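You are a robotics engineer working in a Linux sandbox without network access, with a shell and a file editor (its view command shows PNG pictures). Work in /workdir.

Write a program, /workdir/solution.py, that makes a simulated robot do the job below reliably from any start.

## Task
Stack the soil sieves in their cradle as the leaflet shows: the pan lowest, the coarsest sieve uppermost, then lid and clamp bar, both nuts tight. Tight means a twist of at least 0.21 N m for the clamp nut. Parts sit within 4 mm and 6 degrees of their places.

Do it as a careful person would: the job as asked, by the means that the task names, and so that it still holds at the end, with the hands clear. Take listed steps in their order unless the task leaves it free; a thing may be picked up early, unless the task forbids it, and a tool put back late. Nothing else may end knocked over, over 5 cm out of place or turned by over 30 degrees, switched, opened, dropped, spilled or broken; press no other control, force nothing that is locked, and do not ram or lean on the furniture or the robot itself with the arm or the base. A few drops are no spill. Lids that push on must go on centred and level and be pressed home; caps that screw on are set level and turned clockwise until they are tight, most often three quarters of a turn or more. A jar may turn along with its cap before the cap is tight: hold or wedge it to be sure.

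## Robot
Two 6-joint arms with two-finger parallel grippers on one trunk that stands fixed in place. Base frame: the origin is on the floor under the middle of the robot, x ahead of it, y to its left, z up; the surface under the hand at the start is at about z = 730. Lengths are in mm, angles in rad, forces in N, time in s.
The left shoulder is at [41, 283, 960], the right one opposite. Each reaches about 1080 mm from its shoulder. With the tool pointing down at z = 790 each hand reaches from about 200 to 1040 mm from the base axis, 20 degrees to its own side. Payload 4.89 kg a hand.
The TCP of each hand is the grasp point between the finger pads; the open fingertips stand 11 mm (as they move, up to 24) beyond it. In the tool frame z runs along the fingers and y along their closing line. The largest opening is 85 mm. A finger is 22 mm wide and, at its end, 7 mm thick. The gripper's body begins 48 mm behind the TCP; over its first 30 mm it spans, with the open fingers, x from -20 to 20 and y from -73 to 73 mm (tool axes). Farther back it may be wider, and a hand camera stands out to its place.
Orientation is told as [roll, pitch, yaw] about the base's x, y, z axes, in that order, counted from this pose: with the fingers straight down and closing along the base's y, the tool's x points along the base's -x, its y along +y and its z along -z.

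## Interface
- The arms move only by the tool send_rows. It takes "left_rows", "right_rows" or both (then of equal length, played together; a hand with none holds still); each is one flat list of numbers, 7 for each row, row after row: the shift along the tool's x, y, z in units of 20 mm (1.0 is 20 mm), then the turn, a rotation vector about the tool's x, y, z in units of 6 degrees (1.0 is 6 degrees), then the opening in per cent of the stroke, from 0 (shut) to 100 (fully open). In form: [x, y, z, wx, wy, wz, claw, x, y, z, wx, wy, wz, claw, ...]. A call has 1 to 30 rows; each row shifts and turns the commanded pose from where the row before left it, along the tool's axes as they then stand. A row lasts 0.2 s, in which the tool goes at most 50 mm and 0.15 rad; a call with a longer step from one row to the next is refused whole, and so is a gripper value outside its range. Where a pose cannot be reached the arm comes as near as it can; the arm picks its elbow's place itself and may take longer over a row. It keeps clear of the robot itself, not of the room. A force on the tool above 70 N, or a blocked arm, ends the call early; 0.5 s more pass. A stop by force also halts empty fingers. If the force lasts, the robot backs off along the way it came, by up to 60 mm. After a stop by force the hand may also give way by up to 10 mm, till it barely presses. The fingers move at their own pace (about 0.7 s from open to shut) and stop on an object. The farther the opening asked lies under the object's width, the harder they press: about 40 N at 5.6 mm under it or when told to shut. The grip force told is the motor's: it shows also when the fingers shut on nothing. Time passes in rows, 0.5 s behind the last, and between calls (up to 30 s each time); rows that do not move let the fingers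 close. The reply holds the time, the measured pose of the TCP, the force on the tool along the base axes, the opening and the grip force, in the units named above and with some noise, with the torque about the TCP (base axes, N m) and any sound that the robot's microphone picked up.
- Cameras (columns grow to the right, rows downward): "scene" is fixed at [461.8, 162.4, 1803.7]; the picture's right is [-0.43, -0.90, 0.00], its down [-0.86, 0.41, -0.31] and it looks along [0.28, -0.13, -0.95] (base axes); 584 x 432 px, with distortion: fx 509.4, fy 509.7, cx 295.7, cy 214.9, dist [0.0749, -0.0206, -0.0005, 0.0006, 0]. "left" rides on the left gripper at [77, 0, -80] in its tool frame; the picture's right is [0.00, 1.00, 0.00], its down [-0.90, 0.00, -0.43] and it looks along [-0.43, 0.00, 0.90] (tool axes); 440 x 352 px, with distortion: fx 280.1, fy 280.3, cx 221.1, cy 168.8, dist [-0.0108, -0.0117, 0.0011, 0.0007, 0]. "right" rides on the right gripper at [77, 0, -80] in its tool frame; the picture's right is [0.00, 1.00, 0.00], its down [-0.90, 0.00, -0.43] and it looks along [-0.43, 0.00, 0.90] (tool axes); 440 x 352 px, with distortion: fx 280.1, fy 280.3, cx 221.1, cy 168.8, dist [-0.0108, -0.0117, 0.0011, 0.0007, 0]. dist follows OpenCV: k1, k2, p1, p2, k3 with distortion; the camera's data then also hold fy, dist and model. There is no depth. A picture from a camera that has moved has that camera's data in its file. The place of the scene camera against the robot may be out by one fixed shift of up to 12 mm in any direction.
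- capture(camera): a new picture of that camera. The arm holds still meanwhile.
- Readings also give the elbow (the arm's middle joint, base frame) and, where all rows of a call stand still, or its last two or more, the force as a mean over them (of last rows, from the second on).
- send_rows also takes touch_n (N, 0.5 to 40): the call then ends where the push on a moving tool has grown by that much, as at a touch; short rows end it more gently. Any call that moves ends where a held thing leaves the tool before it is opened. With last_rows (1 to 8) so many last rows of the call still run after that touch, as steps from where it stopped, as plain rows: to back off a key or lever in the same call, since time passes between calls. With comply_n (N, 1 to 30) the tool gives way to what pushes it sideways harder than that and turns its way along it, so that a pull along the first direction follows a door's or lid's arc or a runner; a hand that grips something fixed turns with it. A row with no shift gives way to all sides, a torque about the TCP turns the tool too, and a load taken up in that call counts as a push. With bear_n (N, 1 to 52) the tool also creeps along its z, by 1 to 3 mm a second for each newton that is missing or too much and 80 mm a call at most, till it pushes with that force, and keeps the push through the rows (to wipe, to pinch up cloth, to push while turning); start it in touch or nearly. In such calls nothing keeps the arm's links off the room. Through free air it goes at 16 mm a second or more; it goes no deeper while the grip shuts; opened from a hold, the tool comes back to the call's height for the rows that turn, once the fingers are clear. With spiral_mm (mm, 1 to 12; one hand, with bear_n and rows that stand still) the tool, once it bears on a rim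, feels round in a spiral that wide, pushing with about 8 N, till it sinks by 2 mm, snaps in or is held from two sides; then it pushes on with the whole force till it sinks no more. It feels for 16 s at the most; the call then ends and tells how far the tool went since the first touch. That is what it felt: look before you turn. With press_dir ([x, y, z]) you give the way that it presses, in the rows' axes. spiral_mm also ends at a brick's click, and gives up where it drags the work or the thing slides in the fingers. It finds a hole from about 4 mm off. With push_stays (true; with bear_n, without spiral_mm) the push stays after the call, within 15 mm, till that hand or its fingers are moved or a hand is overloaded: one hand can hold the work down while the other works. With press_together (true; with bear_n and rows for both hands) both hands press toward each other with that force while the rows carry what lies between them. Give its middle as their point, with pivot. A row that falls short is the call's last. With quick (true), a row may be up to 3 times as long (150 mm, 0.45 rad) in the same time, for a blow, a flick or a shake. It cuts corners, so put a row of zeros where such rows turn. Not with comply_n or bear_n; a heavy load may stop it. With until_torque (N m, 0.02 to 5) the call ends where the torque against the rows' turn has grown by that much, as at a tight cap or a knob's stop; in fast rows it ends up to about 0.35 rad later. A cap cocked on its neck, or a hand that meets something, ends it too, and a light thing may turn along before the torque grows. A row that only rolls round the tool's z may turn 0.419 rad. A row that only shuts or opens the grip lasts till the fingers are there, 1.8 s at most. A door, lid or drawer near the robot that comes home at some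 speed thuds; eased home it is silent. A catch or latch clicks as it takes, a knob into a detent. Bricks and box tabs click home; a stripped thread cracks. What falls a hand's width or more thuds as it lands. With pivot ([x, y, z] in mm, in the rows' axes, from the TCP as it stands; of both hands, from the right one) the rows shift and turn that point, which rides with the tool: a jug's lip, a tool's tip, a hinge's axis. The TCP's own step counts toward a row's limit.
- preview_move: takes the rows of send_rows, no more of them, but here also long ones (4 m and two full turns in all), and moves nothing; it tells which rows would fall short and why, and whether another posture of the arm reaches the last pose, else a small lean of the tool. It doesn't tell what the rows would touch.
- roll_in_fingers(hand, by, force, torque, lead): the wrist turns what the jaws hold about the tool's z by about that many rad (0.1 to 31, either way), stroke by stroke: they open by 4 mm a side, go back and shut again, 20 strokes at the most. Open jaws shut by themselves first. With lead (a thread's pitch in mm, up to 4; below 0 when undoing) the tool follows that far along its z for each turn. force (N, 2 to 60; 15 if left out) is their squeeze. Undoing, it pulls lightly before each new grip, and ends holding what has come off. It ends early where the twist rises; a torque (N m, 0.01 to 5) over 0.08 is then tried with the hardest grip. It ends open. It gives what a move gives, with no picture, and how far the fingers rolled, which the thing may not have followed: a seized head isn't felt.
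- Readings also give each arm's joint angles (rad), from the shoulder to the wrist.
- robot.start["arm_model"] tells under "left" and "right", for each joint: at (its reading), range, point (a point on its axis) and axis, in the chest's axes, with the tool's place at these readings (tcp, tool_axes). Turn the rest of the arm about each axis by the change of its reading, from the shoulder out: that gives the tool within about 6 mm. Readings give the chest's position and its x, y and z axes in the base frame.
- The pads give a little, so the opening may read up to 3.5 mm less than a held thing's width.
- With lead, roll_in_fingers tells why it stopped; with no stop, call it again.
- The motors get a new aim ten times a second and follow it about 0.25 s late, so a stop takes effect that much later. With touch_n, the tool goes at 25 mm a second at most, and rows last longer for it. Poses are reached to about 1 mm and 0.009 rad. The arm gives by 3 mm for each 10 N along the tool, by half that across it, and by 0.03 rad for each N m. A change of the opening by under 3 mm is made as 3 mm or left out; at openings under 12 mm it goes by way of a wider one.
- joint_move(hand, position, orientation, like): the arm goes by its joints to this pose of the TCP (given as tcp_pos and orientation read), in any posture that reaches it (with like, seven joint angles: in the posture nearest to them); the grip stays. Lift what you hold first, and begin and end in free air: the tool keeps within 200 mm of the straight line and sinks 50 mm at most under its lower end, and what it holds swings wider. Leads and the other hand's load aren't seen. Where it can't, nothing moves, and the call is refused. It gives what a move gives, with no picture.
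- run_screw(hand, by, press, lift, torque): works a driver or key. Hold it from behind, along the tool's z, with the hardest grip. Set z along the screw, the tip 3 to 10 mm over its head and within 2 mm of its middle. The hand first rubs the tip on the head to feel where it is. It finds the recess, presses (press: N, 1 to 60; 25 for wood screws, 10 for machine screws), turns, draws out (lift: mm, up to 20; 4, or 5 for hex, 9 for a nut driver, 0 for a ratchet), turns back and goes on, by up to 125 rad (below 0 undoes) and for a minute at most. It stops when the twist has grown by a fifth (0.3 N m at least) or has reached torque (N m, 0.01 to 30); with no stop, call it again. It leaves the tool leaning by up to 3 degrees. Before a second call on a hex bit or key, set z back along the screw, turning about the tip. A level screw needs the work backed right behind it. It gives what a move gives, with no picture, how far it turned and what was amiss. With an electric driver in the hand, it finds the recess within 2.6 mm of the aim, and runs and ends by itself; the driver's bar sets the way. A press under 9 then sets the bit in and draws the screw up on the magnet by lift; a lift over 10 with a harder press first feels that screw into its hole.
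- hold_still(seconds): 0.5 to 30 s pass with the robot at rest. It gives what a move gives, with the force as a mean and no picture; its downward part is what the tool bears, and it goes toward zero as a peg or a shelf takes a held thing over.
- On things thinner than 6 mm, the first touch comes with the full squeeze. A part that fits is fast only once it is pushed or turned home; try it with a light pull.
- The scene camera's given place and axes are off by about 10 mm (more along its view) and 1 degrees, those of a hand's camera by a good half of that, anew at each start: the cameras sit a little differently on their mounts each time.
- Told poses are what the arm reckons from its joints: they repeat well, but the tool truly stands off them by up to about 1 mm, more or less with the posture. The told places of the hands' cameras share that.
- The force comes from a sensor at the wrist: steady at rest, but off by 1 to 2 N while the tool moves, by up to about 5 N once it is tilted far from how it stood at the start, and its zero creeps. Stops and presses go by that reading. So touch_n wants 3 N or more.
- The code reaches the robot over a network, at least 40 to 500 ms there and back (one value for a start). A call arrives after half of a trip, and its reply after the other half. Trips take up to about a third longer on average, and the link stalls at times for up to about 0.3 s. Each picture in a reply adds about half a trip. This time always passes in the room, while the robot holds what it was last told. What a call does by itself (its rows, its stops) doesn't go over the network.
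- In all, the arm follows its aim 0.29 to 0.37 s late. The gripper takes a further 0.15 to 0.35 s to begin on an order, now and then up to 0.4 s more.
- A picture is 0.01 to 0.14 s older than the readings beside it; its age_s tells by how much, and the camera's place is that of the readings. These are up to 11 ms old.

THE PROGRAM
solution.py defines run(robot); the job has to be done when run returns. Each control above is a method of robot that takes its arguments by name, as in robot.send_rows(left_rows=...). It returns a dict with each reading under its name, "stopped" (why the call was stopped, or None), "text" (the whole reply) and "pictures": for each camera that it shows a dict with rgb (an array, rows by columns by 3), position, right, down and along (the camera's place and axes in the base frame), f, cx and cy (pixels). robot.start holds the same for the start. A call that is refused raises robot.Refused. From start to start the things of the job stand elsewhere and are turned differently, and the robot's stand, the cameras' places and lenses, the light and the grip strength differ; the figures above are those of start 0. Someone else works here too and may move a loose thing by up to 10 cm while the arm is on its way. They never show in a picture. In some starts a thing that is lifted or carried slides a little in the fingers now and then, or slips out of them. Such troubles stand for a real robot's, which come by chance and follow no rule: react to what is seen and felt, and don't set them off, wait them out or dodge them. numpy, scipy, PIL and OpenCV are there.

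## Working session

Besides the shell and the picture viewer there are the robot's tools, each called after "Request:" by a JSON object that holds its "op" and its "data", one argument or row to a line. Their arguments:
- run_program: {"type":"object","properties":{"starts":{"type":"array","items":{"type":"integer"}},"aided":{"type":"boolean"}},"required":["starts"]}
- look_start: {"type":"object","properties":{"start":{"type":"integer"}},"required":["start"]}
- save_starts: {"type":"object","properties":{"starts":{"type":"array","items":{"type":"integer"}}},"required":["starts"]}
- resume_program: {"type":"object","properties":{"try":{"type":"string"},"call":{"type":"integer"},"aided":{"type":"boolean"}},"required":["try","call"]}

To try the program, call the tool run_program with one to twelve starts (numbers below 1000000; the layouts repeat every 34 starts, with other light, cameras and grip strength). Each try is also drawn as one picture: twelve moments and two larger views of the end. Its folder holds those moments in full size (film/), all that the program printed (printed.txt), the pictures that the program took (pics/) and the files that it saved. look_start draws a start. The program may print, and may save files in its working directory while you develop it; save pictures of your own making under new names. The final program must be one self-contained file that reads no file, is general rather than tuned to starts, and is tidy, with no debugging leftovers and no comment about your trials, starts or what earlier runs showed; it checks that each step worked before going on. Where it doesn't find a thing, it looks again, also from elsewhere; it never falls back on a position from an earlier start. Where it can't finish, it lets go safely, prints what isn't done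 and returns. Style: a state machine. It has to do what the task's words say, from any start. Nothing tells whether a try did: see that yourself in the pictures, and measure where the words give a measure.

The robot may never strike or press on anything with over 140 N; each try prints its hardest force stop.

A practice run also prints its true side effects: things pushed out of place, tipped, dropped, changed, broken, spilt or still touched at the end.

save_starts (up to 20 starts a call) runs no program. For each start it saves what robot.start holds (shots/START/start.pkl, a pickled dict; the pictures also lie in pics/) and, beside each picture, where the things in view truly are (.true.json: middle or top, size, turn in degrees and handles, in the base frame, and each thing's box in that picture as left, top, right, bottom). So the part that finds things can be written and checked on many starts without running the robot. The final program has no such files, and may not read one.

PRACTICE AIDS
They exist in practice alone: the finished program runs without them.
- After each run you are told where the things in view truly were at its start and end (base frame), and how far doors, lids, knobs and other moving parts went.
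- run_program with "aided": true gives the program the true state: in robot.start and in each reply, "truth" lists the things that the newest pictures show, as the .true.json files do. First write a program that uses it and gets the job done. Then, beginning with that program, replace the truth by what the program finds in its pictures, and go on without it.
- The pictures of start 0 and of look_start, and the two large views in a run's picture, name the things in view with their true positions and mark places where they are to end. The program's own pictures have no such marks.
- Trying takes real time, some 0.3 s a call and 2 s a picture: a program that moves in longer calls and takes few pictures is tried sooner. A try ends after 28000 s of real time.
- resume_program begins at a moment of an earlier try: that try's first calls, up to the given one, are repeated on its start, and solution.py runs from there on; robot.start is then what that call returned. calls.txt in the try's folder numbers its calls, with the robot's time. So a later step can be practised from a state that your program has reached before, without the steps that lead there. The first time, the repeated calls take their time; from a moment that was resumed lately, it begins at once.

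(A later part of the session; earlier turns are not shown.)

Request:
{"op": "run_program", "data": {
  "starts": [21,15,23,6,16,18,1,12]
}}

```text
start 21: the program ran to its end; ended at 1475 s after 674 calls; force stops 0; side effects: none; picture: runs/019_start21/film.png
truly, at the start (base frame, mm): sieve cradle middle [835.0, -36.0, 827.0], turned -55.0 degrees; sieve pan middle [875.0, 328.0, 749.0], turned 151.0 degrees; yellow soil sieve middle [731.0, -270.0, 752.0], turned 164.0 degrees; blue soil sieve middle [889.0, 150.0, 752.0], turned -88.0 degrees; red soil sieve middle [858.0, -443.0, 752.0], turned -171.0 degrees; green soil sieve middle [697.0, 275.0, 752.0], turned -46.0 degrees; orange soil sieve middle [887.0, -228.0, 751.0], turned 96.0 degrees; purple soil sieve middle [725.0, 134.0, 752.0], turned -32.0 degrees; sieve lid middle [723.0, -389.0, 752.0], turned 1.0 degrees; clamp bar middle [1007.0, 301.0, 747.0], turned -114.0 degrees; clamp nut middle [960.0, -389.0, 746.0], turned -75.0 degrees; clamp nut middle [957.0, -482.0, 741.0], turned 171.0 degrees; clamp board middle [855.0, -355.0, 734.0], turned -88.0 degrees
truly, at the end (base frame, mm): sieve cradle middle [817.0, -12.0, 827.0], turned -56.0 degrees; sieve pan middle [817.0, -11.0, 753.0], turned 135.0 degrees; yellow soil sieve middle [817.0, -12.0, 772.0], turned 158.0 degrees; blue soil sieve middle [817.0, -12.0, 794.0], turned -83.0 degrees; red soil sieve middle [816.0, -11.0, 816.0], turned -131.0 degrees; green soil sieve middle [816.0, -11.0, 837.0], turned -60.0 degrees; orange soil sieve middle [816.0, -11.0, 859.0], turned 76.0 degrees; purple soil sieve middle [816.0, -11.0, 881.0], turned -38.0 degrees; sieve lid middle [817.0, -11.0, 904.0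], turned 4.0 degrees; clamp bar middle [818.0, -12.0, 906.0], turned 124.0 degrees; clamp nut middle [780.0, 43.0, 920.0], turned 88.0 degrees; clamp nut middle [854.0, -66.0, 920.0], turned -22.0 degrees; clamp board middle [855.0, -355.0, 734.0], turned -88.0 degrees
 gap 407
      seen nut: [ 956.2 -477.9  734.4] t28.6 y-0 m0.76 (3 views)
      feel_in True off [ 0.6  0.2 -0.1] w29.9
#567 t1087 c2 r grasp -> CARRY held [ -2.4   0.  -30.1] t10.6 y45 m0.73 w29.9
#577 t1095 c0 r carry -> LINE_UP goal [850.9 -66.9 950.5] t10.6 y14 twist -1 slack 74
      base cradle shift [-0.1  0.1 -0. ] m0.90
#580 t1095 c1 r line_up -> SET_DOWN held [ -2.5  -0.  -30.3] t10.6 y45 m0.94 w29.9
      height -0.0 off [-0.4  0.1] F[0.5 0.9 4.5]
#581 t1102 c0 r set_down -> SCREW 
      base nut shift [-0.1 -0.2 -0.1] m0.90
      feel_in True off [-0.  -0.1  0.1] w29.9
      roll 18.326 7 [853.9, -65.6, 947.6] [0.06, 0.06, -0.03]
      roll 15.708 6 [854.4, -65.0, 944.8] [0.1, 0.02, -0.03]
      roll 1.588 2 [854.4, -65.6, 944.5] [0.03, 0.09, -0.03]
#585 t1272 c0 r screw -> CHECK 
      seen nut: [854.  -66.3 913.3] t1.4 y59 m0.82 (3 views)
#599 t1284 c1 r check -> CHOOSE cradle [817.4 -11.2 730. ] t0.0 y124 m0.91
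#609 t1284 c0 r choose -> TIGHTEN ======== nut
      base nut shift [-0.2  0.2  0.1] m0.81
      feel_in True off [-0.1  0.2  0.5] w29.9
      roll 3.002 3 [854.2, -66.0, 942.6] [0.01, 0.09, -0.02]
#609 t1316 c0 r tighten -> TIGHTEN 
      base nut shift [-0.6 -0.2 -0.1] m0.80
      feel_in True off [ 0.1 -0.3 -0.3] w29.6
      roll 3.002 3 [780.2, 43.5, 941.5] [0.02, 0.06, -0.02]
#619 t1345 c0 r tighten -> TIGHTEN 
      base nut shift [-0.2  0.3  0.1] m0.81
      feel_in True off [-0.3  0.1  1.4] w29.6
      roll 3.002 4 [854.3, -65.8, 942.4] [0.01, 0.01, -0.04]
#629 t1385 c0 r tighten -> TIGHTEN 
      base nut shift [-0.5 -0.4 -0.2] m0.80
      feel_in True off [-0.2  0.  -0.4] w29.6
      ! #650 [780.   43.6 940.9] F[ 0.2 -0.3  0.2] w43.9: the twist at the wrist rose to the torque asked for
      roll 2.618 4 [780.0, 43.6, 940.9] [0.02, 0.04, -0.04]
#641 t1423 c0 r tighten -> TIGHTEN 
      base nut shift [-0.1  0.1  0.1] m0.81
      feel_in True off [-0.1  0.3 -0. ] w29.9
      ! #660 [854.1 -66.  941.1] F[0.5 0.1 0.5] w45.2: the twist at the wrist rose to the torque asked for
      roll 0.0 2 [854.1, -66.0, 941.1] [-0.02, 0.08, -0.03]
#652 t1447 c0 r tighten -> TIGHTEN 
      base nut shift [-0.5 -0.3 -0.1] m0.80
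      feel_in True off [0.3 0.  0.2] w29.9
      ! #670 [779.8  43.5 941.3] F[ 0.1 -0.1  0.4] w45.2: the twist at the wrist rose to the torque asked for
      roll 0.087 2 [779.8, 43.5, 941.3] [0.01, 0.03, -0.03]
#662 t1470 c0 r tighten -> FINISH 
#672 t1475 c0 r finish -> END 
done: the sieves are stacked and clamped

start 15: the program ran to its end; ended at 1472 s after 642 calls; force stops 0; side effects: none; picture: runs/019_start15/film.png
truly, at the start (base frame, mm): sieve cradle middle [794.0, -138.0, 827.0], turned 120.0 degrees; sieve pan middle [817.0, 255.0, 749.0], turned -90.0 degrees; yellow soil sieve middle [647.0, -313.0, 752.0], turned 97.0 degrees; blue soil sieve middle [818.0, 139.0, 752.0], turned -104.0 degrees; red soil sieve middle [823.0, -513.0, 752.0], turned 180.0 degrees; green soil sieve middle [663.0, 293.0, 752.0], turned -137.0 degrees; orange soil sieve middle [815.0, -368.0, 752.0], turned -4.0 degrees; purple soil sieve middle [697.0, 78.0, 752.0], turned 88.0 degrees; sieve lid middle [671.0, -490.0, 752.0], turned -13.0 degrees; clamp bar middle [957.0, 216.0, 745.0], turned 76.0 degrees; clamp nut middle [905.0, -319.0, 746.0], turned 94.0 degrees; clamp nut middle [931.0, -525.0, 746.0], turned -51.0 degrees; clamp board middle [804.0, -412.0, 734.0], turned -88.0 degrees; sieve board middle [797.0, 197.0, 737.0], turned -90.0 degrees
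truly, at the end (base frame, mm): sieve cradle middle [768.0, -82.0, 827.0], turned 122.0 degrees; sieve pan middle [767.0, -82.0, 753.0], turned -98.0 degrees; yellow soil sieve middle [767.0, -81.0, 772.0], turned 85.0 degrees; blue soil sieve middle [767.0, -81.0, 794.0], turned -106.0 degrees; red soil sieve middle [766.0, -81.0, 816.0], turned -176.0 degrees; green soil sieve middle [766.0, -81.0, 838.0], turned -150.0 degrees; orange soil sieve middle [766.0, -82.0, 860.0], turned -12.0 degrees; purple soil sieve middle [766.0, -82.0, 882.0], turned 75.0 degrees; sieve lid middle [766.0, -82.0, 904.0], turned -11.0 degrees; clamp bar middle [767.0, -81.0, 907.0], turned 122.0 degrees; clamp nut middle [803.0, -137.0, 921.0], turned 6.0 degrees; clamp nut middle [732.0, -26.0, 921.0], turned -150.0 degrees; clamp board middle [804.0, -412.0, 734.0], turned -88.0 degrees
38.3] t0.8 y-0 m0.83 (3 views)
      feel_in True off [ 0.3 -0.1 -0. ] w29.5
#542 t1119 c2 r grasp -> CARRY held [ -0.1   0.1 -28.8] t0.8 y15 m0.86 w29.5
#551 t1129 c0 r carry -> LINE_UP goal [733.  -26.7 949.3] t0.0 y22 twist 2 slack 110
      base cradle shift [ 0.   0.1 -0. ] m0.91
#554 t1129 c1 r line_up -> SET_DOWN held [ -0.1   0.3 -29.2] t0.8 y15 m0.85 w29.5
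      ! #557 [733.2 -27.  949.4] F[1.  0.1 1.1] w29.5: stopped in row 7 (right hand): touch
      height -0.3 off [ 0.1 -0.2] F[1.  0.1 1.1]
#555 t1136 c0 r set_down -> SCREW 
      base nut shift [-0.4 -0.2  0.1] m0.87
      feel_in True off [ 0.4 -0.2 -0.3] w30.0
      roll 18.326 7 [732.9, -26.5, 945.7] [-0.03, 0.14, -0.01]
      roll 15.708 6 [732.8, -27.1, 945.1] [-0.08, 0.08, -0.02]
#559 t1283 c0 r screw -> CHECK 
      seen nut: [732.7 -26.9 913.8] t0.7 y37 m0.82 (3 views)
#572 t1296 c1 r check -> CHOOSE cradle [768.2 -82.4 730. ] t0.0 y122 m0.90
#581 t1296 c0 r choose -> TIGHTEN ======== nut
      base nut shift [-0.5 -0.2  0.1] m0.79
      feel_in True off [ 0.6 -0.1 -0.4] w29.5
      roll 3.002 3 [732.6, -27.0, 942.4] [-0.06, 0.1, -0.02]
#581 t1328 c0 r tighten -> TIGHTEN 
      base nut shift [-0.2  0.1  0.3] m0.79
      feel_in True off [0.1 0.  0.2] w30.0
      roll 3.002 3 [804.2, -139.5, 942.6] [-0.13, 0.2, -0.03]
#591 t1358 c0 r tighten -> TIGHTEN 
      base nut shift [-0.6  0.1  0.1] m0.80
      feel_in True off [ 0.2 -0.6  0.5] w30.0
      roll 3.002 3 [733.0, -27.1, 942.7] [-0.07, 0.15, -0.02]
#601 t1388 c0 r tighten -> TIGHTEN 
      base nut shift [-0.   0.3  0.4] m0.79
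      feel_in True off [ 0.3 -0.2  0.4] w29.5
      ! #619 [ 803.5 -138.3  942.3] F[ 1.6 -0.4  0.7] w44.8: the twist at the wrist rose to the torque asked for
      roll 1.763 3 [803.5, -138.3, 942.3] [0.04, 0.2, -0.02]
#611 t1417 c0 r tighten -> TIGHTEN 
      base nut shift [-0.3  0.1  0.2] m0.78
      feel_in True off [-0.3 -0.6 -0.2] w29.5
      ! #629 [732.4 -27.1 941.8] F[ 1.6  0.  -0.3] w44.5: the twist at the wrist rose to the torque asked for
      roll 0.0 2 [732.4, -27.1, 941.8] [-0.01, 0.2, -0.02]
#621 t1443 c0 r tighten -> TIGHTEN 
      base nut shift [0.1 0.8 0.6] m0.76
      feel_in True off [ 0.2 -0.7 -0.1] w29.5
      ! #638 [ 803.8 -138.5  941.8] F[ 1.6  0.4 -0.4] w44.5: the twist at the wrist rose to the torque asked for
      roll 0.367 2 [803.8, -138.5, 941.8] [-0.07, 0.21, -0.03]
#631 t1468 c0 r tighten -> FINISH 
#640 t1472 c0 r finish -> END 
done: the sieves are stacked and clamped

start 23: the program ran to its end; ended at 1700 s after 777 calls; force stops 0; side effects: none; picture: runs/019_start23/film.png
truly, at the start (base frame, mm): sieve cradle middle [885.0, -137.0, 827.0], turned 65.0 degrees; sieve pan middle [855.0, 268.0, 749.0], turned -16.0 degrees; yellow soil sieve middle [762.0, -358.0, 752.0], turned -83.0 degrees; blue soil sieve middle [883.0, 124.0, 752.0], turned 57.0 degrees; red soil sieve middle [863.0, -470.0, 752.0], turned 3.0 degrees; green soil sieve middle [691.0, 323.0, 750.0], turned -145.0 degrees; orange soil sieve middle [877.0, -362.0, 752.0], turned -100.0 degrees; purple soil sieve middle [752.0, 114.0, 752.0], turned -27.0 degrees; sieve lid middle [737.0, -518.0, 752.0], turned 124.0 degrees; clamp bar middle [977.0, 224.0, 751.0], turned -83.0 degrees; clamp nut middle [1002.0, -436.0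, 746.0], turned 11.0 degrees; clamp nut middle [972.0, -525.0, 746.0], turned 74.0 degrees; sieve board middle [858.0, 210.0, 737.0], turned -83.0 degrees
truly, at the end (base frame, mm): sieve cradle middle [803.0, -32.0, 827.0], turned 105.0 degrees; sieve pan middle [803.0, -32.0, 753.0], turned -41.0 degrees; yellow soil sieve middle [803.0, -32.0, 772.0], turned -28.0 degrees; blue soil sieve middle [802.0, -33.0, 794.0], turned 48.0 degrees; red soil sieve middle [802.0, -33.0, 816.0], turned 88.0 degrees; green soil sieve middle [801.0, -33.0, 837.0], turned 176.0 degrees; orange soil sieve middle [801.0, -33.0, 859.0], turned -45.0 degrees; purple soil sieve middle [801.0, -33.0, 881.0], turned -36.0 degrees; sieve lid middle [802.0, -32.0, 904.0], turned -111.0 degrees; clamp bar middle [802.0, -32.0, 906.0], turned -75.0 degrees; clamp nut middle [820.0, -95.0, 920.0], turned -144.0 degrees; clamp nut middle [785.0, 32.0, 920.0], turned 154.0 degrees; clamp board middle [855.0, -419.0, 734.0], turned -92.0 degrees
slack 61
      base cradle shift [-0.3  0.4 -0. ] m0.90
#672 t1293 c1 r line_up -> SET_DOWN held [ -0.2  -0.3 -29.8] t4.8 y15 m0.91 w30.0
      ! #677 [783.2  31.1 950. ] F[ 0.2 -0.5  0.5] w30.0: stopped in row 7 (right hand): touch
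      height -0.2 off [-0.3  0.5] F[ 0.2 -0.5  0.5]
#673 t1303 c0 r set_down -> SCREW 
      base nut shift [-0.4 -0.4  0. ] m0.87
      feel_in True off [0.2 0.9 0. ] w30.0
      roll 18.326 7 [785.3, 32.0, 946.6] [0.13, 0.13, -0.02]
      roll 15.708 6 [785.4, 32.2, 943.7] [0.12, -0.01, -0.03]
      roll 0.681 1 [785.4, 32.2, 944.0] [0.15, -0.02, -0.03]
#679 t1464 c0 r screw -> CHECK 
      seen nut: [785.4  31.4 913. ] t0.5 y36 m0.85 (3 views)
#691 t1477 c1 r check -> CHOOSE cradle [803.2 -32.2 730. ] t0.0 y105 m0.90
#701 t1477 c0 r choose -> TIGHTEN ======== nut
      base nut shift [-0.2 -0.1  0.2] m0.78
      feel_in True off [-0.4  0.4  0.3] w29.2
      roll 3.002 3 [784.7, 32.1, 942.2] [0.05, 0.03, -0.03]
#701 t1509 c0 r tighten -> TIGHTEN 
      base nut shift [-0.1 -0.2  0.1] m0.77
      feel_in True off [-0.5  0.5 -0.2] w30.0
      roll 3.002 3 [820.5, -95.5, 942.1] [0.09, 0.06, -0.02]
#711 t1541 c0 r tighten -> TIGHTEN 
      base nut shift [-0.3 -0.1  0.3] m0.78
      feel_in True off [0.1 0.7 0.1] w29.6
      roll 3.002 3 [785.2, 32.1, 941.4] [0.03, 0.06, -0.01]
#723 t1571 c0 r tighten -> TIGHTEN 
      base nut shift [-0.1  0.   0.1] m0.76
      feel_in True off [0.4 0.8 0.9] w30.0
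      roll 3.002 3 [820.5, -95.0, 942.6] [0.07, -0.03, -0.03]
#733 t1603 c0 r tighten -> TIGHTEN 
      base nut shift [-0.4 -0.1  0.2] m0.79
      feel_in True off [-0.3  0.3 -0. ] w30.0
      ! #753 [785.   31.7 940.4] F[ 1.3  0.4 -1.2] w45.1: the twist at the wrist rose to the torque asked for
      roll 2.618 4 [785.0, 31.7, 940.4] [-0.03, 0.19, -0.03]
#744 t1644 c0 r tighten -> TIGHTEN 
      base nut shift [-0.   0.   0.2] m0.76
      feel_in True off [0.3 0.4 0.3] w29.2
      ! #763 [819.9 -95.5 941.6] F[ 0.1  0.  -0.6] w44.0: the twist at the wrist rose to the torque asked for
      roll 0.733 2 [819.9, -95.5, 941.6] [0.03, 0.03, -0.01]
#755 t1672 c0 r tighten -> TIGHTEN 
      base nut shift [-0.2  0.1  0.3] m0.79
      feel_in True off [0.2 0.4 0.3] w29.2
      ! #773 [785.7  32.3 941. ] F[ 0.5 -0.2 -0.5] w44.0: the twist at the wrist rose to the torque asked for
      roll 0.0 2 [785.7, 32.3, 941.0] [0.05, 0.11, -0.01]
#765 t1696 c0 r tighten -> FINISH 
#775 t1700 c0 r finish -> END 
done: the sieves are stacked and clamped

start 6: the program ran to its end; ended at 1781 s after 826 calls; force stops 0; side effects: none; picture: runs/019_start6/film.png
truly, at the start (base frame, mm): sieve cradle middle [877.0, -58.0, 827.0], turned -125.0 degrees; sieve pan middle [804.0, 370.0, 749.0], turned -83.0 degrees; yellow soil sieve middle [643.0, -218.0, 751.0], turned 130.0 degrees; blue soil sieve middle [833.0, 266.0, 752.0], turned -2.0 degrees; red soil sieve middle [843.0, -425.0, 751.0], turned 127.0 degrees; green soil sieve middle [686.0, 380.0, 752.0], turned 129.0 degrees; orange soil sieve middle [820.0, -242.0, 752.0], turned -98.0 degrees; purple soil sieve middle [671.0, 178.0, 752.0], turned -164.0 degrees; sieve lid middle [694.0, -397.0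, 752.0], turned 50.0 degrees; clamp bar middle [908.0, 385.0, 750.0], turned 104.0 degrees; clamp nut middle [961.0, -204.0, 741.0], turned -72.0 degrees; clamp nut middle [933.0, -396.0, 746.0], turned -155.0 degrees; clamp board middle [800.0, -300.0, 734.0], turned -90.0 degrees; sieve board middle [792.0, 310.0, 737.0], turned -83.0 degrees
truly, at the end (base frame, mm): sieve cradle middle [730.0, -58.0, 827.0], turned -172.0 degrees; sieve pan middle [730.0, -57.0, 753.0], turned -105.0 degrees; yellow soil sieve middle [730.0, -56.0, 772.0], turned 84.0 degrees; blue soil sieve middle [731.0, -56.0, 794.0], turned -39.0 degrees; red soil sieve middle [730.0, -56.0, 816.0], turned 105.0 degrees; green soil sieve middle [730.0, -57.0, 837.0], turned 91.0 degrees; orange soil sieve middle [730.0, -56.0, 859.0], turned -130.0 degrees; purple soil sieve middle [730.0, -56.0, 881.0], turned 179.0 degrees; sieve lid middle [730.0, -56.0, 904.0], turned 69.0 degrees; clamp bar middle [730.0, -57.0, 906.0], turned -172.0 degrees; clamp nut middle [665.0, -67.0, 920.0], turned 58.0 degrees; clamp nut middle [796.0, -48.0, 920.0], turned -79.0 degrees; sieve board middle [792.0, 310.0, 737.0], turned -83.0 degrees; clamp board middle [800.0, -300.0, 734.0], turned -90.0 degrees
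: stopped in row 7 (left hand): touch
      height -0.1 off [0.2 0.3] F[0.2 0.6 0.5]
#712 t1335 c0 l set_down -> SCREW 
      base nut shift [-0.2 -0.2  0.1] m0.92
      feel_in True off [-0.7 -0.2 -1. ] w28.7
      roll 18.326 7 [796.0, -49.7, 944.9] [-0.02, 0.05, -0.02]
      roll 15.708 6 [795.0, -48.0, 943.2] [-0.01, 0.06, -0.02]
      roll 1.169 2 [795.6, -48.1, 943.6] [-0.02, 0.03, -0.02]
#716 t1503 c1 l screw -> CHECK 
      seen nut: [795.7 -47.9 913. ] t0.4 y23 m0.79 (3 views)
#731 t1516 c1 l check -> CHOOSE cradle [730.1 -57.  730. ] t0.0 y8 m0.83
#742 t1516 c0 l choose -> TIGHTEN ======== nut
      base nut shift [-0.3 -0.1  0.2] m0.77
      feel_in True off [-0.   0.1  0.1] w29.7
      roll 3.002 3 [795.5, -48.0, 942.3] [0.01, 0.09, -0.01]
#742 t1549 c0 l tighten -> TIGHTEN 
      base nut shift [ 0.3 -0.3  0.3] m0.78
      feel_in True off [ 0.2  0.  -0.6] w30.0
      roll 3.002 3 [665.3, -67.5, 941.4] [-0.15, 0.05, 0.01]
#752 t1586 c0 r tighten -> TIGHTEN 
      base nut shift [-0.1 -0.7  0.3] m0.80
      feel_in True off [-0.2  0.  -0.2] w29.7
      roll 3.002 3 [795.7, -48.5, 941.1] [-0.18, 0.03, 0.01]
#765 t1616 c0 r tighten -> TIGHTEN 
      base nut shift [ 0.3 -0.4  0.3] m0.76
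      feel_in True off [-0.   0.1  0.3] w29.7
      roll 3.002 4 [664.9, -67.1, 941.9] [-0.11, -0.14, 0.01]
#775 t1655 c0 r tighten -> TIGHTEN 
      base nut shift [-0.3 -0.5  0.3] m0.78
      feel_in True off [ 0.2  0.  -0.2] w28.7
      roll 3.002 3 [796.4, -48.7, 940.5] [-0.07, -0.04, 0.02]
#785 t1688 c0 r tighten -> TIGHTEN 
      base nut shift [ 0.2 -0.3  0.4] m0.80
      feel_in True off [ 0.2  0.  -0. ] w30.0
      ! #803 [665.  -67.2 941.5] F[-0.4  1.1  0.9] w45.5: the twist at the wrist rose to the torque asked for
      roll 2.618 4 [665.0, -67.2, 941.5] [-0.13, -0.08, -0.01]
#795 t1728 c0 r tighten -> TIGHTEN 
      base nut shift [-0.1 -0.6  0.3] m0.78
      feel_in True off [-0.1 -0.1 -0.1] w29.7
      ! #812 [795.5 -48.5 940.5] F[0.2 1.1 0.9] w44.6: the twist at the wrist rose to the torque asked for
      roll 0.349 2 [795.5, -48.5, 940.5] [-0.13, 0.0, 0.01]
#805 t1753 c0 r tighten -> TIGHTEN 
      base nut shift [ 0.3 -0.4  0.4] m0.77
      feel_in True off [0.1 0.3 0.4] w29.7
      ! #822 [664.8 -67.4 941.3] F[0.3 1.4 1.1] w44.6: the twist at the wrist rose to the torque asked for
      roll 0.0 2 [664.8, -67.4, 941.3] [-0.19, 0.01, 0.01]
#814 t1777 c0 r tighten -> FINISH 
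#824 t1781 c0 r finish -> END 
done: the sieves are stacked and clamped

start 16: the program ran to its end; ended at 1593 s after 674 calls; force stops 0; side effects: none; picture: runs/019_start16/film.png
truly, at the start (base frame, mm): sieve cradle middle [777.0, 108.0, 827.0], turned 65.0 degrees; sieve pan middle [817.0, 475.0, 748.0], turned -53.0 degrees; yellow soil sieve middle [689.0, -204.0, 752.0], turned 62.0 degrees; blue soil sieve middle [820.0, 292.0, 752.0], turned -104.0 degrees; red soil sieve middle [844.0, -380.0, 751.0], turned -166.0 degrees; green soil sieve middle [663.0, 450.0, 752.0], turned 39.0 degrees; orange soil sieve middle [822.0, -196.0, 752.0], turned -101.0 degrees; purple soil sieve middle [705.0, 292.0, 752.0], turned -93.0 degrees; sieve lid middle [687.0, -360.0, 752.0], turned 79.0 degrees; clamp bar middle [920.0, 350.0, 751.0], turned -90.0 degrees; clamp nut middle [926.0, -195.0, 746.0], turned 64.0 degrees; clamp nut middle [928.0, -346.0, 746.0], turned 101.0 degrees; clamp board middle [798.0, -253.0, 734.0], turned -93.0 degrees; sieve board middle [800.0, 350.0, 737.0], turned -90.0 degrees
truly, at the end (base frame, mm): sieve cradle middle [732.0, 61.0, 827.0], turned 81.0 degrees; sieve pan middle [731.0, 61.0, 753.0], turned -135.0 degrees; yellow soil sieve middle [731.0, 61.0, 772.0], turned 93.0 degrees; blue soil sieve middle [731.0, 61.0, 794.0], turned -152.0 degrees; red soil sieve middle [731.0, 61.0, 816.0], turned -118.0 degrees; green soil sieve middle [731.0, 61.0, 837.0], turned -24.0 degrees; orange soil sieve middle [731.0, 61.0, 859.0], turned -70.0 degrees; purple soil sieve middle [730.0, 61.0, 881.0], turned -152.0 degrees; sieve lid middle [730.0, 61.0, 904.0], turned 120.0 degrees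; clamp bar middle [731.0, 61.0, 906.0], turned 82.0 degrees; clamp nut middle [722.0, -4.0, 920.0], turned -83.0 degrees; clamp nut middle [741.0, 127.0, 920.0], turned 151.0 degrees; sieve board middle [800.0, 350.0, 737.0], turned -90.0 degrees; clamp board middle [798.0, -253.0, 734.0], turned -93.0 degrees
k 19
      base cradle shift [0.2 0.1 0. ] m0.94
#562 t1168 c1 r line_up -> SET_DOWN held [  0.2  -0.2 -30.1] t0.2 y0 m0.86 w29.1
      ! #567 [742.  127.  952.8] F[-0.1 -1.5 -0.1] w29.1: stopped in row 7 (right hand): touch
      height -0.1 off [-0.1 -0.2] F[ 0.8 -0.2  3.2]
#563 t1180 c0 r set_down -> SCREW 
      base nut shift [-0.3 -0.3  0.1] m0.88
      feel_in True off [ 0.5 -0.3  0.5] w28.8
      roll 18.326 7 [742.1, 127.0, 946.6] [-0.04, 0.11, -0.02]
      roll 15.708 6 [741.5, 126.8, 944.5] [-0.1, 0.1, -0.01]
      roll 1.274 2 [741.6, 126.8, 944.6] [-0.09, 0.12, -0.02]
#570 t1345 c0 r screw -> CHECK 
      seen nut: [741.8 127.  913.8] t0.7 y32 m0.87 (3 views)
#583 t1359 c1 r check -> CHOOSE cradle [732.7  61.9 730. ] t0.0 y82 m0.91
#594 t1359 c0 r choose -> TIGHTEN ======== nut
      base nut shift [-0.8 -0.2  0. ] m0.80
      feel_in True off [-0.4 -0.1  0.3] w28.8
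      roll 3.002 3 [741.2, 126.9, 942.5] [-0.02, -0.06, 0.0]
#594 t1400 c0 l tighten -> TIGHTEN 
      base nut shift [-0.7 -0.5  0.1] m0.79
      feel_in True off [ 0.1  0.3 -0.3] w28.8
      roll 3.002 3 [721.8, -3.6, 942.5] [0.1, -0.06, 0.02]
#607 t1431 c0 l tighten -> TIGHTEN 
      base nut shift [-0.6 -0.2  0.1] m0.78
      feel_in True off [-0.4  0.   0.1] w29.7
      roll 3.002 3 [741.1, 126.8, 942.2] [0.09, -0.01, 0.02]
#617 t1463 c0 l tighten -> TIGHTEN 
      base nut shift [-0.7 -0.2  0. ] m0.76
      feel_in True off [-0.3  0.3  0. ] w29.7
      roll 3.002 3 [721.9, -3.8, 941.6] [0.09, -0.12, 0.0]
#628 t1494 c0 l tighten -> TIGHTEN 
      base nut shift [-0.7 -0.4  0.1] m0.79
      feel_in True off [-0.5  0.1  0.5] w30.0
      ! #648 [741.4 126.6 941.7] F[-1.4 -0.4  0.6] w45.3: the twist at the wrist rose to the torque asked for
      roll 1.78 3 [741.4, 126.6, 941.7] [0.05, -0.21, 0.01]
#638 t1528 c0 l tighten -> TIGHTEN 
      base nut shift [-0.6 -0.5  0.2] m0.78
      feel_in True off [-0.2  0.3  0.2] w30.0
      ! #659 [721.6  -3.9 941.9] F[-0.7 -0.9  1.3] w44.7: the twist at the wrist rose to the torque asked for
      roll 0.855 2 [721.6, -3.9, 941.9] [0.12, -0.1, 0.01]
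#650 t1561 c0 l tighten -> TIGHTEN 
      base nut shift [-0.8 -0.5  0. ] m0.79
      feel_in True off [0.3 0.1 0.3] w29.1
      ! #670 [741.5 126.8 941.6] F[-1.5 -0.3  2. ] w44.4: the twist at the wrist rose to the torque asked for
      roll 0.0 2 [741.5, 126.8, 941.6] [0.04, -0.23, 0.01]
#661 t1589 c0 l tighten -> FINISH 
#672 t1593 c0 l finish -> END 
done: the sieves are stacked and clamped

start 18: the program ran to its end; ended at 1882 s after 760 calls; force stops 0; side effects: none; picture: runs/019_start18/film.png
truly, at the start (base frame, mm): sieve cradle middle [919.0, 45.0, 827.0], turned -116.0 degrees; sieve pan middle [885.0, 349.0, 749.0], turned -89.0 degrees; yellow soil sieve middle [733.0, -179.0, 752.0], turned 24.0 degrees; blue soil sieve middle [898.0, 245.0, 752.0], turned 3.0 degrees; red soil sieve middle [841.0, -377.0, 752.0], turned 179.0 degrees; green soil sieve middle [758.0, 402.0, 752.0], turned -106.0 degrees; orange soil sieve middle [876.0, -208.0, 752.0], turned -97.0 degrees; purple soil sieve middle [746.0, 183.0, 752.0], turned 95.0 degrees; sieve lid middle [693.0, -348.0, 752.0], turned 177.0 degrees; clamp bar middle [975.0, 410.0, 744.0], turned 99.0 degrees; clamp nut middle [948.0, -301.0, 746.0], turned -114.0 degrees; clamp nut middle [934.0, -386.0, 746.0], turned 85.0 degrees; sieve board middle [866.0, 291.0, 737.0], turned -89.0 degrees; clamp board middle [839.0, -273.0, 734.0], turned -89.0 degrees
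truly, at the end (base frame, mm): sieve cradle middle [814.0, -2.0, 827.0], turned -58.0 degrees; sieve pan middle [814.0, -1.0, 753.0], turned -77.0 degrees; yellow soil sieve middle [814.0, -1.0, 772.0], turned 1.0 degrees; blue soil sieve middle [814.0, -1.0, 794.0], turned -15.0 degrees; red soil sieve middle [814.0, -1.0, 816.0], turned 168.0 degrees; green soil sieve middle [814.0, 0.0, 837.0], turned -139.0 degrees; orange soil sieve middle [814.0, 0.0, 859.0], turned -107.0 degrees; purple soil sieve middle [814.0, 0.0, 881.0], turned 87.0 degrees; sieve lid middle [814.0, -1.0, 904.0], turned 154.0 degrees; clamp bar middle [815.0, -2.0, 906.0], turned 122.0 degrees; clamp nut middle [779.0, 54.0, 920.0], turned 52.0 degrees; clamp nut middle [849.0, -58.0, 920.0], turned -161.0 degrees
_in True off [-0.4 -0.3  0. ] w29.9
#643 t1434 c2 r grasp -> CARRY held [  0.4   0.  -29.6] t0.1 y0 m0.93 w29.9
#653 t1442 c0 r carry -> LINE_UP goal [848.7 -57.4 950.1] t0.0 y17 twist 1 slack 25
      base cradle shift [ 0.2 -0.3  0. ] m0.95
#656 t1442 c1 r line_up -> SET_DOWN held [  0.4  -0.  -29.2] t0.1 y0 m0.94 w29.9
      ! #659 [848.3 -58.  950.2] F[ 1.  -2.6  1.7] w29.9: stopped in row 7 (right hand): touch
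      height 0.5 off [-0.4 -0.7] F[ 1.  -2.6  1.7]
#657 t1451 c0 r set_down -> SCREW 
      base nut shift [-0.3  0.  -0.1] m0.90
      feel_in True off [-0.5 -0.1  0.4] w29.9
      roll 18.326 7 [848.8, -57.8, 946.5] [0.04, -0.03, 0.01]
      roll 15.708 6 [849.4, -58.0, 944.6] [0.07, -0.14, -0.02]
      roll 1.658 2 [849.4, -57.6, 944.9] [0.06, -0.14, 0.0]
#661 t1619 c0 r screw -> CHECK 
      seen nut: [849.  -57.9 913.2] t0.6 y16 m0.79 (3 views)
#676 t1636 c1 r check -> CHOOSE cradle [814.1  -1.7 730. ] t0.0 y122 m0.89
#687 t1636 c0 r choose -> TIGHTEN ======== nut
      base nut shift [-0.  -0.1  0.2] m0.80
      feel_in True off [-0.4  0.   0.1] w29.3
      roll 3.002 3 [848.8, -57.8, 942.1] [0.07, -0.02, 0.0]
#687 t1668 c0 r tighten -> TIGHTEN 
      base nut shift [-0.1  0.6  0.2] m0.76
      feel_in True off [-0.3 -0.1  0.3] w29.6
      roll 3.002 3 [779.1, 54.3, 942.9] [-0.19, 0.13, 0.0]
#696 t1711 c0 l tighten -> TIGHTEN 
      base nut shift [-0.  -0.1  0.2] m0.79
      feel_in True off [0.1 0.2 0.2] w29.9
      roll 3.002 4 [848.8, -57.9, 940.9] [0.04, -0.04, 0.0]
#709 t1759 c0 r tighten -> TIGHTEN 
      base nut shift [-0.2  0.6  0.1] m0.75
      feel_in True off [-0.3 -0.1  0.7] w29.9
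      ! #732 [778.9  54.7 942.5] F[0.6 1.1 0.3] w45.2: the twist at the wrist rose to the torque asked for
      roll 2.688 4 [778.9, 54.7, 942.5] [-0.15, 0.1, -0.01]
#722 t1808 c0 l tighten -> TIGHTEN 
      base nut shift [-0.2 -0.2  0.2] m0.80
      feel_in True off [-0.5  0.1  1.4] w29.3
      ! #744 [848.7 -57.7 942.4] F[-0.7 -0.5  1.6] w44.1: the twist at the wrist rose to the torque asked for
      roll 0.14 2 [848.7, -57.7, 942.4] [0.08, -0.06, 0.0]
#734 t1842 c0 r tighten -> TIGHTEN 
      base nut shift [-0.3  0.4  0.1] m0.76
      feel_in True off [0.1 0.1 0.2] w29.3
      ! #756 [779.1  54.4 941.6] F[ 0.2  1.1 -0.2] w44.4: the twist at the wrist rose to the torque asked for
      roll 0.0 2 [779.1, 54.4, 941.6] [-0.13, 0.03, -0.01]
#746 t1878 c0 l tighten -> FINISH 
#758 t1882 c0 l finish -> END 
done: the sieves are stacked and clamped

start 1: the program ran to its end; ended at 1356 s after 605 calls; force stops 0; side effects: none; picture: runs/019_start1/film.png
truly, at the start (base frame, mm): sieve cradle middle [860.0, -37.0, 827.0], turned 51.0 degrees; sieve pan middle [838.0, 368.0, 748.0], turned -110.0 degrees; yellow soil sieve middle [678.0, -309.0, 752.0], turned -163.0 degrees; blue soil sieve middle [810.0, 132.0, 752.0], turned -95.0 degrees; red soil sieve middle [850.0, -426.0, 752.0], turned 137.0 degrees; green soil sieve middle [679.0, 278.0, 752.0], turned -147.0 degrees; orange soil sieve middle [829.0, -274.0, 752.0], turned -103.0 degrees; purple soil sieve middle [698.0, 137.0, 752.0], turned 68.0 degrees; sieve lid middle [665.0, -431.0, 752.0], turned -45.0 degrees; clamp bar middle [911.0, 179.0, 750.0], turned -79.0 degrees; clamp nut middle [967.0, -316.0, 741.0], turned 13.0 degrees; clamp nut middle [951.0, -232.0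, 746.0], turned -73.0 degrees; clamp board middle [804.0, -330.0, 734.0], turned -95.0 degrees; sieve board middle [807.0, 244.0, 737.0], turned -94.0 degrees
truly, at the end (base frame, mm): sieve cradle middle [779.0, -56.0, 827.0], turned 29.0 degrees; sieve pan middle [778.0, -55.0, 753.0], turned -144.0 degrees; yellow soil sieve middle [779.0, -55.0, 772.0], turned -179.0 degrees; blue soil sieve middle [778.0, -55.0, 794.0], turned -100.0 degrees; red soil sieve middle [778.0, -55.0, 816.0], turned 136.0 degrees; green soil sieve middle [778.0, -54.0, 838.0], turned -168.0 degrees; orange soil sieve middle [777.0, -54.0, 860.0], turned -113.0 degrees; purple soil sieve middle [777.0, -54.0, 882.0], turned 72.0 degrees; sieve lid middle [778.0, -55.0, 904.0], turned -11.0 degrees; clamp bar middle [778.0, -56.0, 907.0], turned 29.0 degrees; clamp nut middle [836.0, -23.0, 921.0], turned -51.0 degrees; clamp nut middle [721.0, -88.0, 921.0], turned -50.0 degrees; clamp board middle [804.0, -330.0, 734.0], turned -95.0 degrees
 944.5] [-0.1, 0.09, 0.01]
      roll 0.576 1 [721.5, -88.0, 944.6] [-0.07, 0.14, 0.01]
#500 t1017 c0 r screw -> CHECK 
      seen nut: [721.5 -88.6 913.6] t1.2 y15 m0.78 (3 views)
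#512 t1030 c1 r check -> CHOOSE cradle [779.2 -55.8 730. ] t0.0 y30 m0.85
#522 t1030 c0 r choose -> INSPECT ======== nut
      seen nut: [ 963.2 -315.1  734.7] t31.0 y5 m0.84 (2 views)
#522 t1042 c1 r inspect -> GRASP 
      grip [ 968.8 -319.   762.9] t8.6 y3 rel tilt 30 twist 7 slack 13 gap 233
      seen nut: [ 963.2 -315.1  734.7] t31.0 y11 m0.84 (3 views)
      feel_in True off [ 0.1 -0.1  1. ] w30.0
#529 t1057 c2 r grasp -> CARRY held [ -5.6   0.  -28.8] t30.0 y6 m0.90 w30.0
#539 t1065 c0 r carry -> LINE_UP goal [827.  -23.8 948.2] t30.0 y4 twist -17 slack 146
      base cradle shift [-0.  -0.1  0. ] m0.84
#542 t1065 c1 r line_up -> SET_DOWN held [ -5.7  -0.3 -29. ] t30.0 y6 m0.89 w30.0
      ! #545 [826.1 -23.6 949. ] F[1.2 0.5 0.7] w30.0: stopped in row 7 (right hand): touch
      height 0.6 off [-0.9 -0. ] F[1.2 0.5 0.7]
#543 t1072 c0 r set_down -> SCREW 
      base nut shift [-0.2 -0.2 -0. ] m0.89
      feel_in True off [-0.2  0.   0.5] w29.7
      roll 18.326 7 [834.7, -23.4, 947.5] [-0.06, 0.15, 0.01]
      roll 15.708 6 [836.7, -22.7, 943.8] [-0.06, 0.05, 0.01]
      roll 1.658 2 [836.1, -23.0, 943.4] [-0.1, 0.05, 0.01]
#547 t1236 c0 r screw -> CHECK 
      seen nut: [836.5 -23.2 913.2] t0.6 y10 m0.82 (3 views)
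#559 t1250 c1 r check -> CHOOSE cradle [779.2 -55.7 730. ] t0.0 y29 m0.87
#569 t1250 c0 r choose -> TIGHTEN ======== nut
      base nut shift [-0.4 -0.3  0.2] m0.76
      feel_in True off [-0.2  0.3 -0. ] w29.7
      ! #577 [836.2 -22.9 942.2] F[ 0.5 -0.2 -0.1] w44.0: the twist at the wrist rose to the torque asked for
      roll 2.618 4 [836.2, -22.9, 942.2] [-0.01, 0.04, 0.0]
#569 t1288 c0 r tighten -> TIGHTEN 
      base nut shift [-0.3 -0.2  0.1] m0.80
      feel_in True off [0.3 0.6 0.2] w29.1
      ! #589 [722.1 -88.3 942.7] F[0.7 0.  0.1] w44.0: the twist at the wrist rose to the torque asked for
      roll 2.618 4 [722.1, -88.3, 942.7] [-0.03, 0.07, -0.01]
#579 t1326 c0 r tighten -> TIGHTEN 
      base nut shift [-0.4 -0.5  0.1] m0.77
      feel_in True off [-0.7  0.2 -0.2] w29.7
      ! #601 [836.1 -23.5 941.7] F[ 0.7  0.1 -0.3] w44.5: the twist at the wrist rose to the torque asked for
      roll 0.0 2 [836.1, -23.5, 941.7] [-0.05, 0.07, 0.01]
#591 t1352 c0 r tighten -> FINISH 
#603 t1356 c0 r finish -> END 
done: the sieves are stacked and clamped

start 12: the program ran to its end; ended at 1564 s after 607 calls; force stops 0; side effects: none; picture: runs/019_start12/film.png
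truly, at the start (base frame, mm): sieve cradle middle [743.0, -51.0, 827.0], turned 100.0 degrees; sieve pan middle [815.0, 371.0, 749.0], turned -86.0 degrees; yellow soil sieve middle [678.0, -242.0, 752.0], turned 76.0 degrees; blue soil sieve middle [751.0, 217.0, 752.0], turned 94.0 degrees; red soil sieve middle [833.0, -347.0, 752.0], turned -86.0 degrees; green soil sieve middle [691.0, 406.0, 752.0], turned -99.0 degrees; orange soil sieve middle [835.0, -231.0, 752.0], turned -99.0 degrees; purple soil sieve middle [647.0, 249.0, 751.0], turned -90.0 degrees; sieve lid middle [718.0, -345.0, 752.0], turned -91.0 degrees; clamp bar middle [957.0, 323.0, 743.0], turned -156.0 degrees; clamp nut middle [916.0, -218.0, 746.0], turned -158.0 degrees; clamp nut middle [916.0, -420.0, 742.0], turned -30.0 degrees; sieve board middle [799.0, 311.0, 737.0], turned -86.0 degrees; clamp board middle [814.0, -289.0, 734.0], turned -91.0 degrees
truly, at the end (base frame, mm): sieve cradle middle [743.0, -51.0, 827.0], turned 100.0 degrees; sieve pan middle [743.0, -52.0, 753.0], turned -116.0 degrees; yellow soil sieve middle [743.0, -51.0, 772.0], turned 127.0 degrees; blue soil sieve middle [743.0, -51.0, 794.0], turned 70.0 degrees; red soil sieve middle [742.0, -51.0, 816.0], turned -33.0 degrees; green soil sieve middle [742.0, -51.0, 837.0], turned -145.0 degrees; orange soil sieve middle [742.0, -52.0, 859.0], turned -49.0 degrees; purple soil sieve middle [742.0, -52.0, 881.0], turned -133.0 degrees; sieve lid middle [742.0, -52.0, 904.0], turned -35.0 degrees; clamp bar middle [743.0, -52.0, 906.0], turned 100.0 degrees; clamp nut middle [755.0, -116.0, 920.0], turned -18.0 degrees; clamp nut middle [732.0, 14.0, 920.0], turned 152.0 degrees; sieve board middle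 [799.0, 311.0, 737.0], turned -86.0 degrees; clamp board middle [814.0, -289.0, 734.0], turned -91.0 degrees
.  -27.4] t2.9 y105 m0.94 w29.2
      ! #505 [730.4  13.  949.8] F[-2.4  0.7 -1.6] w29.2: stopped in row 6 (right hand): touch
      ! #506 [730.5  13.  948.6] F[-0.9  0.1 -0.8] w29.2: stopped in row 3 (right hand): touch
      height 0.7 off [-0.6 -0.3] F[-0.9  0.1 -0.8]
#503 t1131 c0 r set_down -> SCREW 
      base nut shift [ 0.4 -0.  -0.1] m0.91
      feel_in True off [-0.3  0.1 -0.7] w29.2
      roll 18.326 7 [731.3, 13.4, 945.4] [0.04, 0.06, 0.02]
      roll 15.708 6 [731.6, 14.0, 942.6] [0.0, 0.07, 0.02]
      roll 1.658 2 [731.4, 13.7, 942.4] [-0.02, 0.02, 0.02]
#508 t1303 c0 r screw -> CHECK 
      seen nut: [731.7  14.  912.9] t0.5 y130 m0.84 (3 views)
#522 t1318 c1 r check -> CHOOSE cradle [743.4 -51.  730. ] t0.0 y100 m0.91
#532 t1318 c0 r choose -> TIGHTEN ======== nut
      base nut shift [-0.4 -0.2  0.1] m0.80
      feel_in True off [-0.3 -0.1  0.7] w29.2
      roll 3.002 3 [731.7, 13.6, 942.2] [0.01, -0.02, 0.01]
#532 t1354 c0 r tighten -> TIGHTEN 
      base nut shift [-0.   0.1  0.1] m0.82
      feel_in True off [-0.3  0.2  0.4] w29.2
      roll 3.002 3 [754.4, -116.1, 942.6] [-0.02, 0.01, 0.03]
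#543 t1385 c0 r tighten -> TIGHTEN 
      base nut shift [-0.3 -0.   0.2] m0.81
      feel_in True off [-0.2 -0.1  0.5] w29.6
      roll 3.002 3 [731.3, 14.0, 941.5] [0.04, -0.08, 0.03]
#553 t1418 c0 r tighten -> TIGHTEN 
      base nut shift [-0.2  0.2  0.1] m0.80
      feel_in True off [-0.4 -0.2 -0. ] w29.6
      roll 3.002 3 [754.4, -116.4, 941.4] [0.03, 0.07, 0.02]
#564 t1452 c0 r tighten -> TIGHTEN 
      base nut shift [-0.3 -0.1  0.2] m0.79
      feel_in True off [0.1 0.1 0.3] w30.0
      ! #583 [730.7  14.2 941.2] F[-0.2  0.  -0.2] w45.2: the twist at the wrist rose to the torque asked for
      roll 2.635 5 [730.7, 14.2, 941.2] [0.02, -0.05, 0.01]
#575 t1504 c0 r tighten -> TIGHTEN 
      base nut shift [-0.2  0.   0.2] m0.79
      feel_in True off [ 0.3  0.4 -0. ] w30.0
      ! #593 [ 755.  -116.   941.2] F[-0.3 -0.4 -1. ] w45.2: the twist at the wrist rose to the torque asked for
      roll 0.262 2 [755.0, -116.0, 941.2] [0.07, -0.07, 0.03]
#585 t1532 c0 r tighten -> TIGHTEN 
      base nut shift [-0.1 -0.2  0.3] m0.79
      feel_in True off [-0.4 -0.3  0.6] w29.6
      ! #603 [731.2  13.8 940.9] F[-0.3  0.2 -0.8] w44.5: the twist at the wrist rose to the torque asked for
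      roll 0.0 2 [731.2, 13.8, 940.9] [-0.02, -0.06, 0.02]
#595 t1559 c0 r tighten -> FINISH 
#605 t1564 c0 r finish -> END 
done: the sieves are stacked and clamped
```

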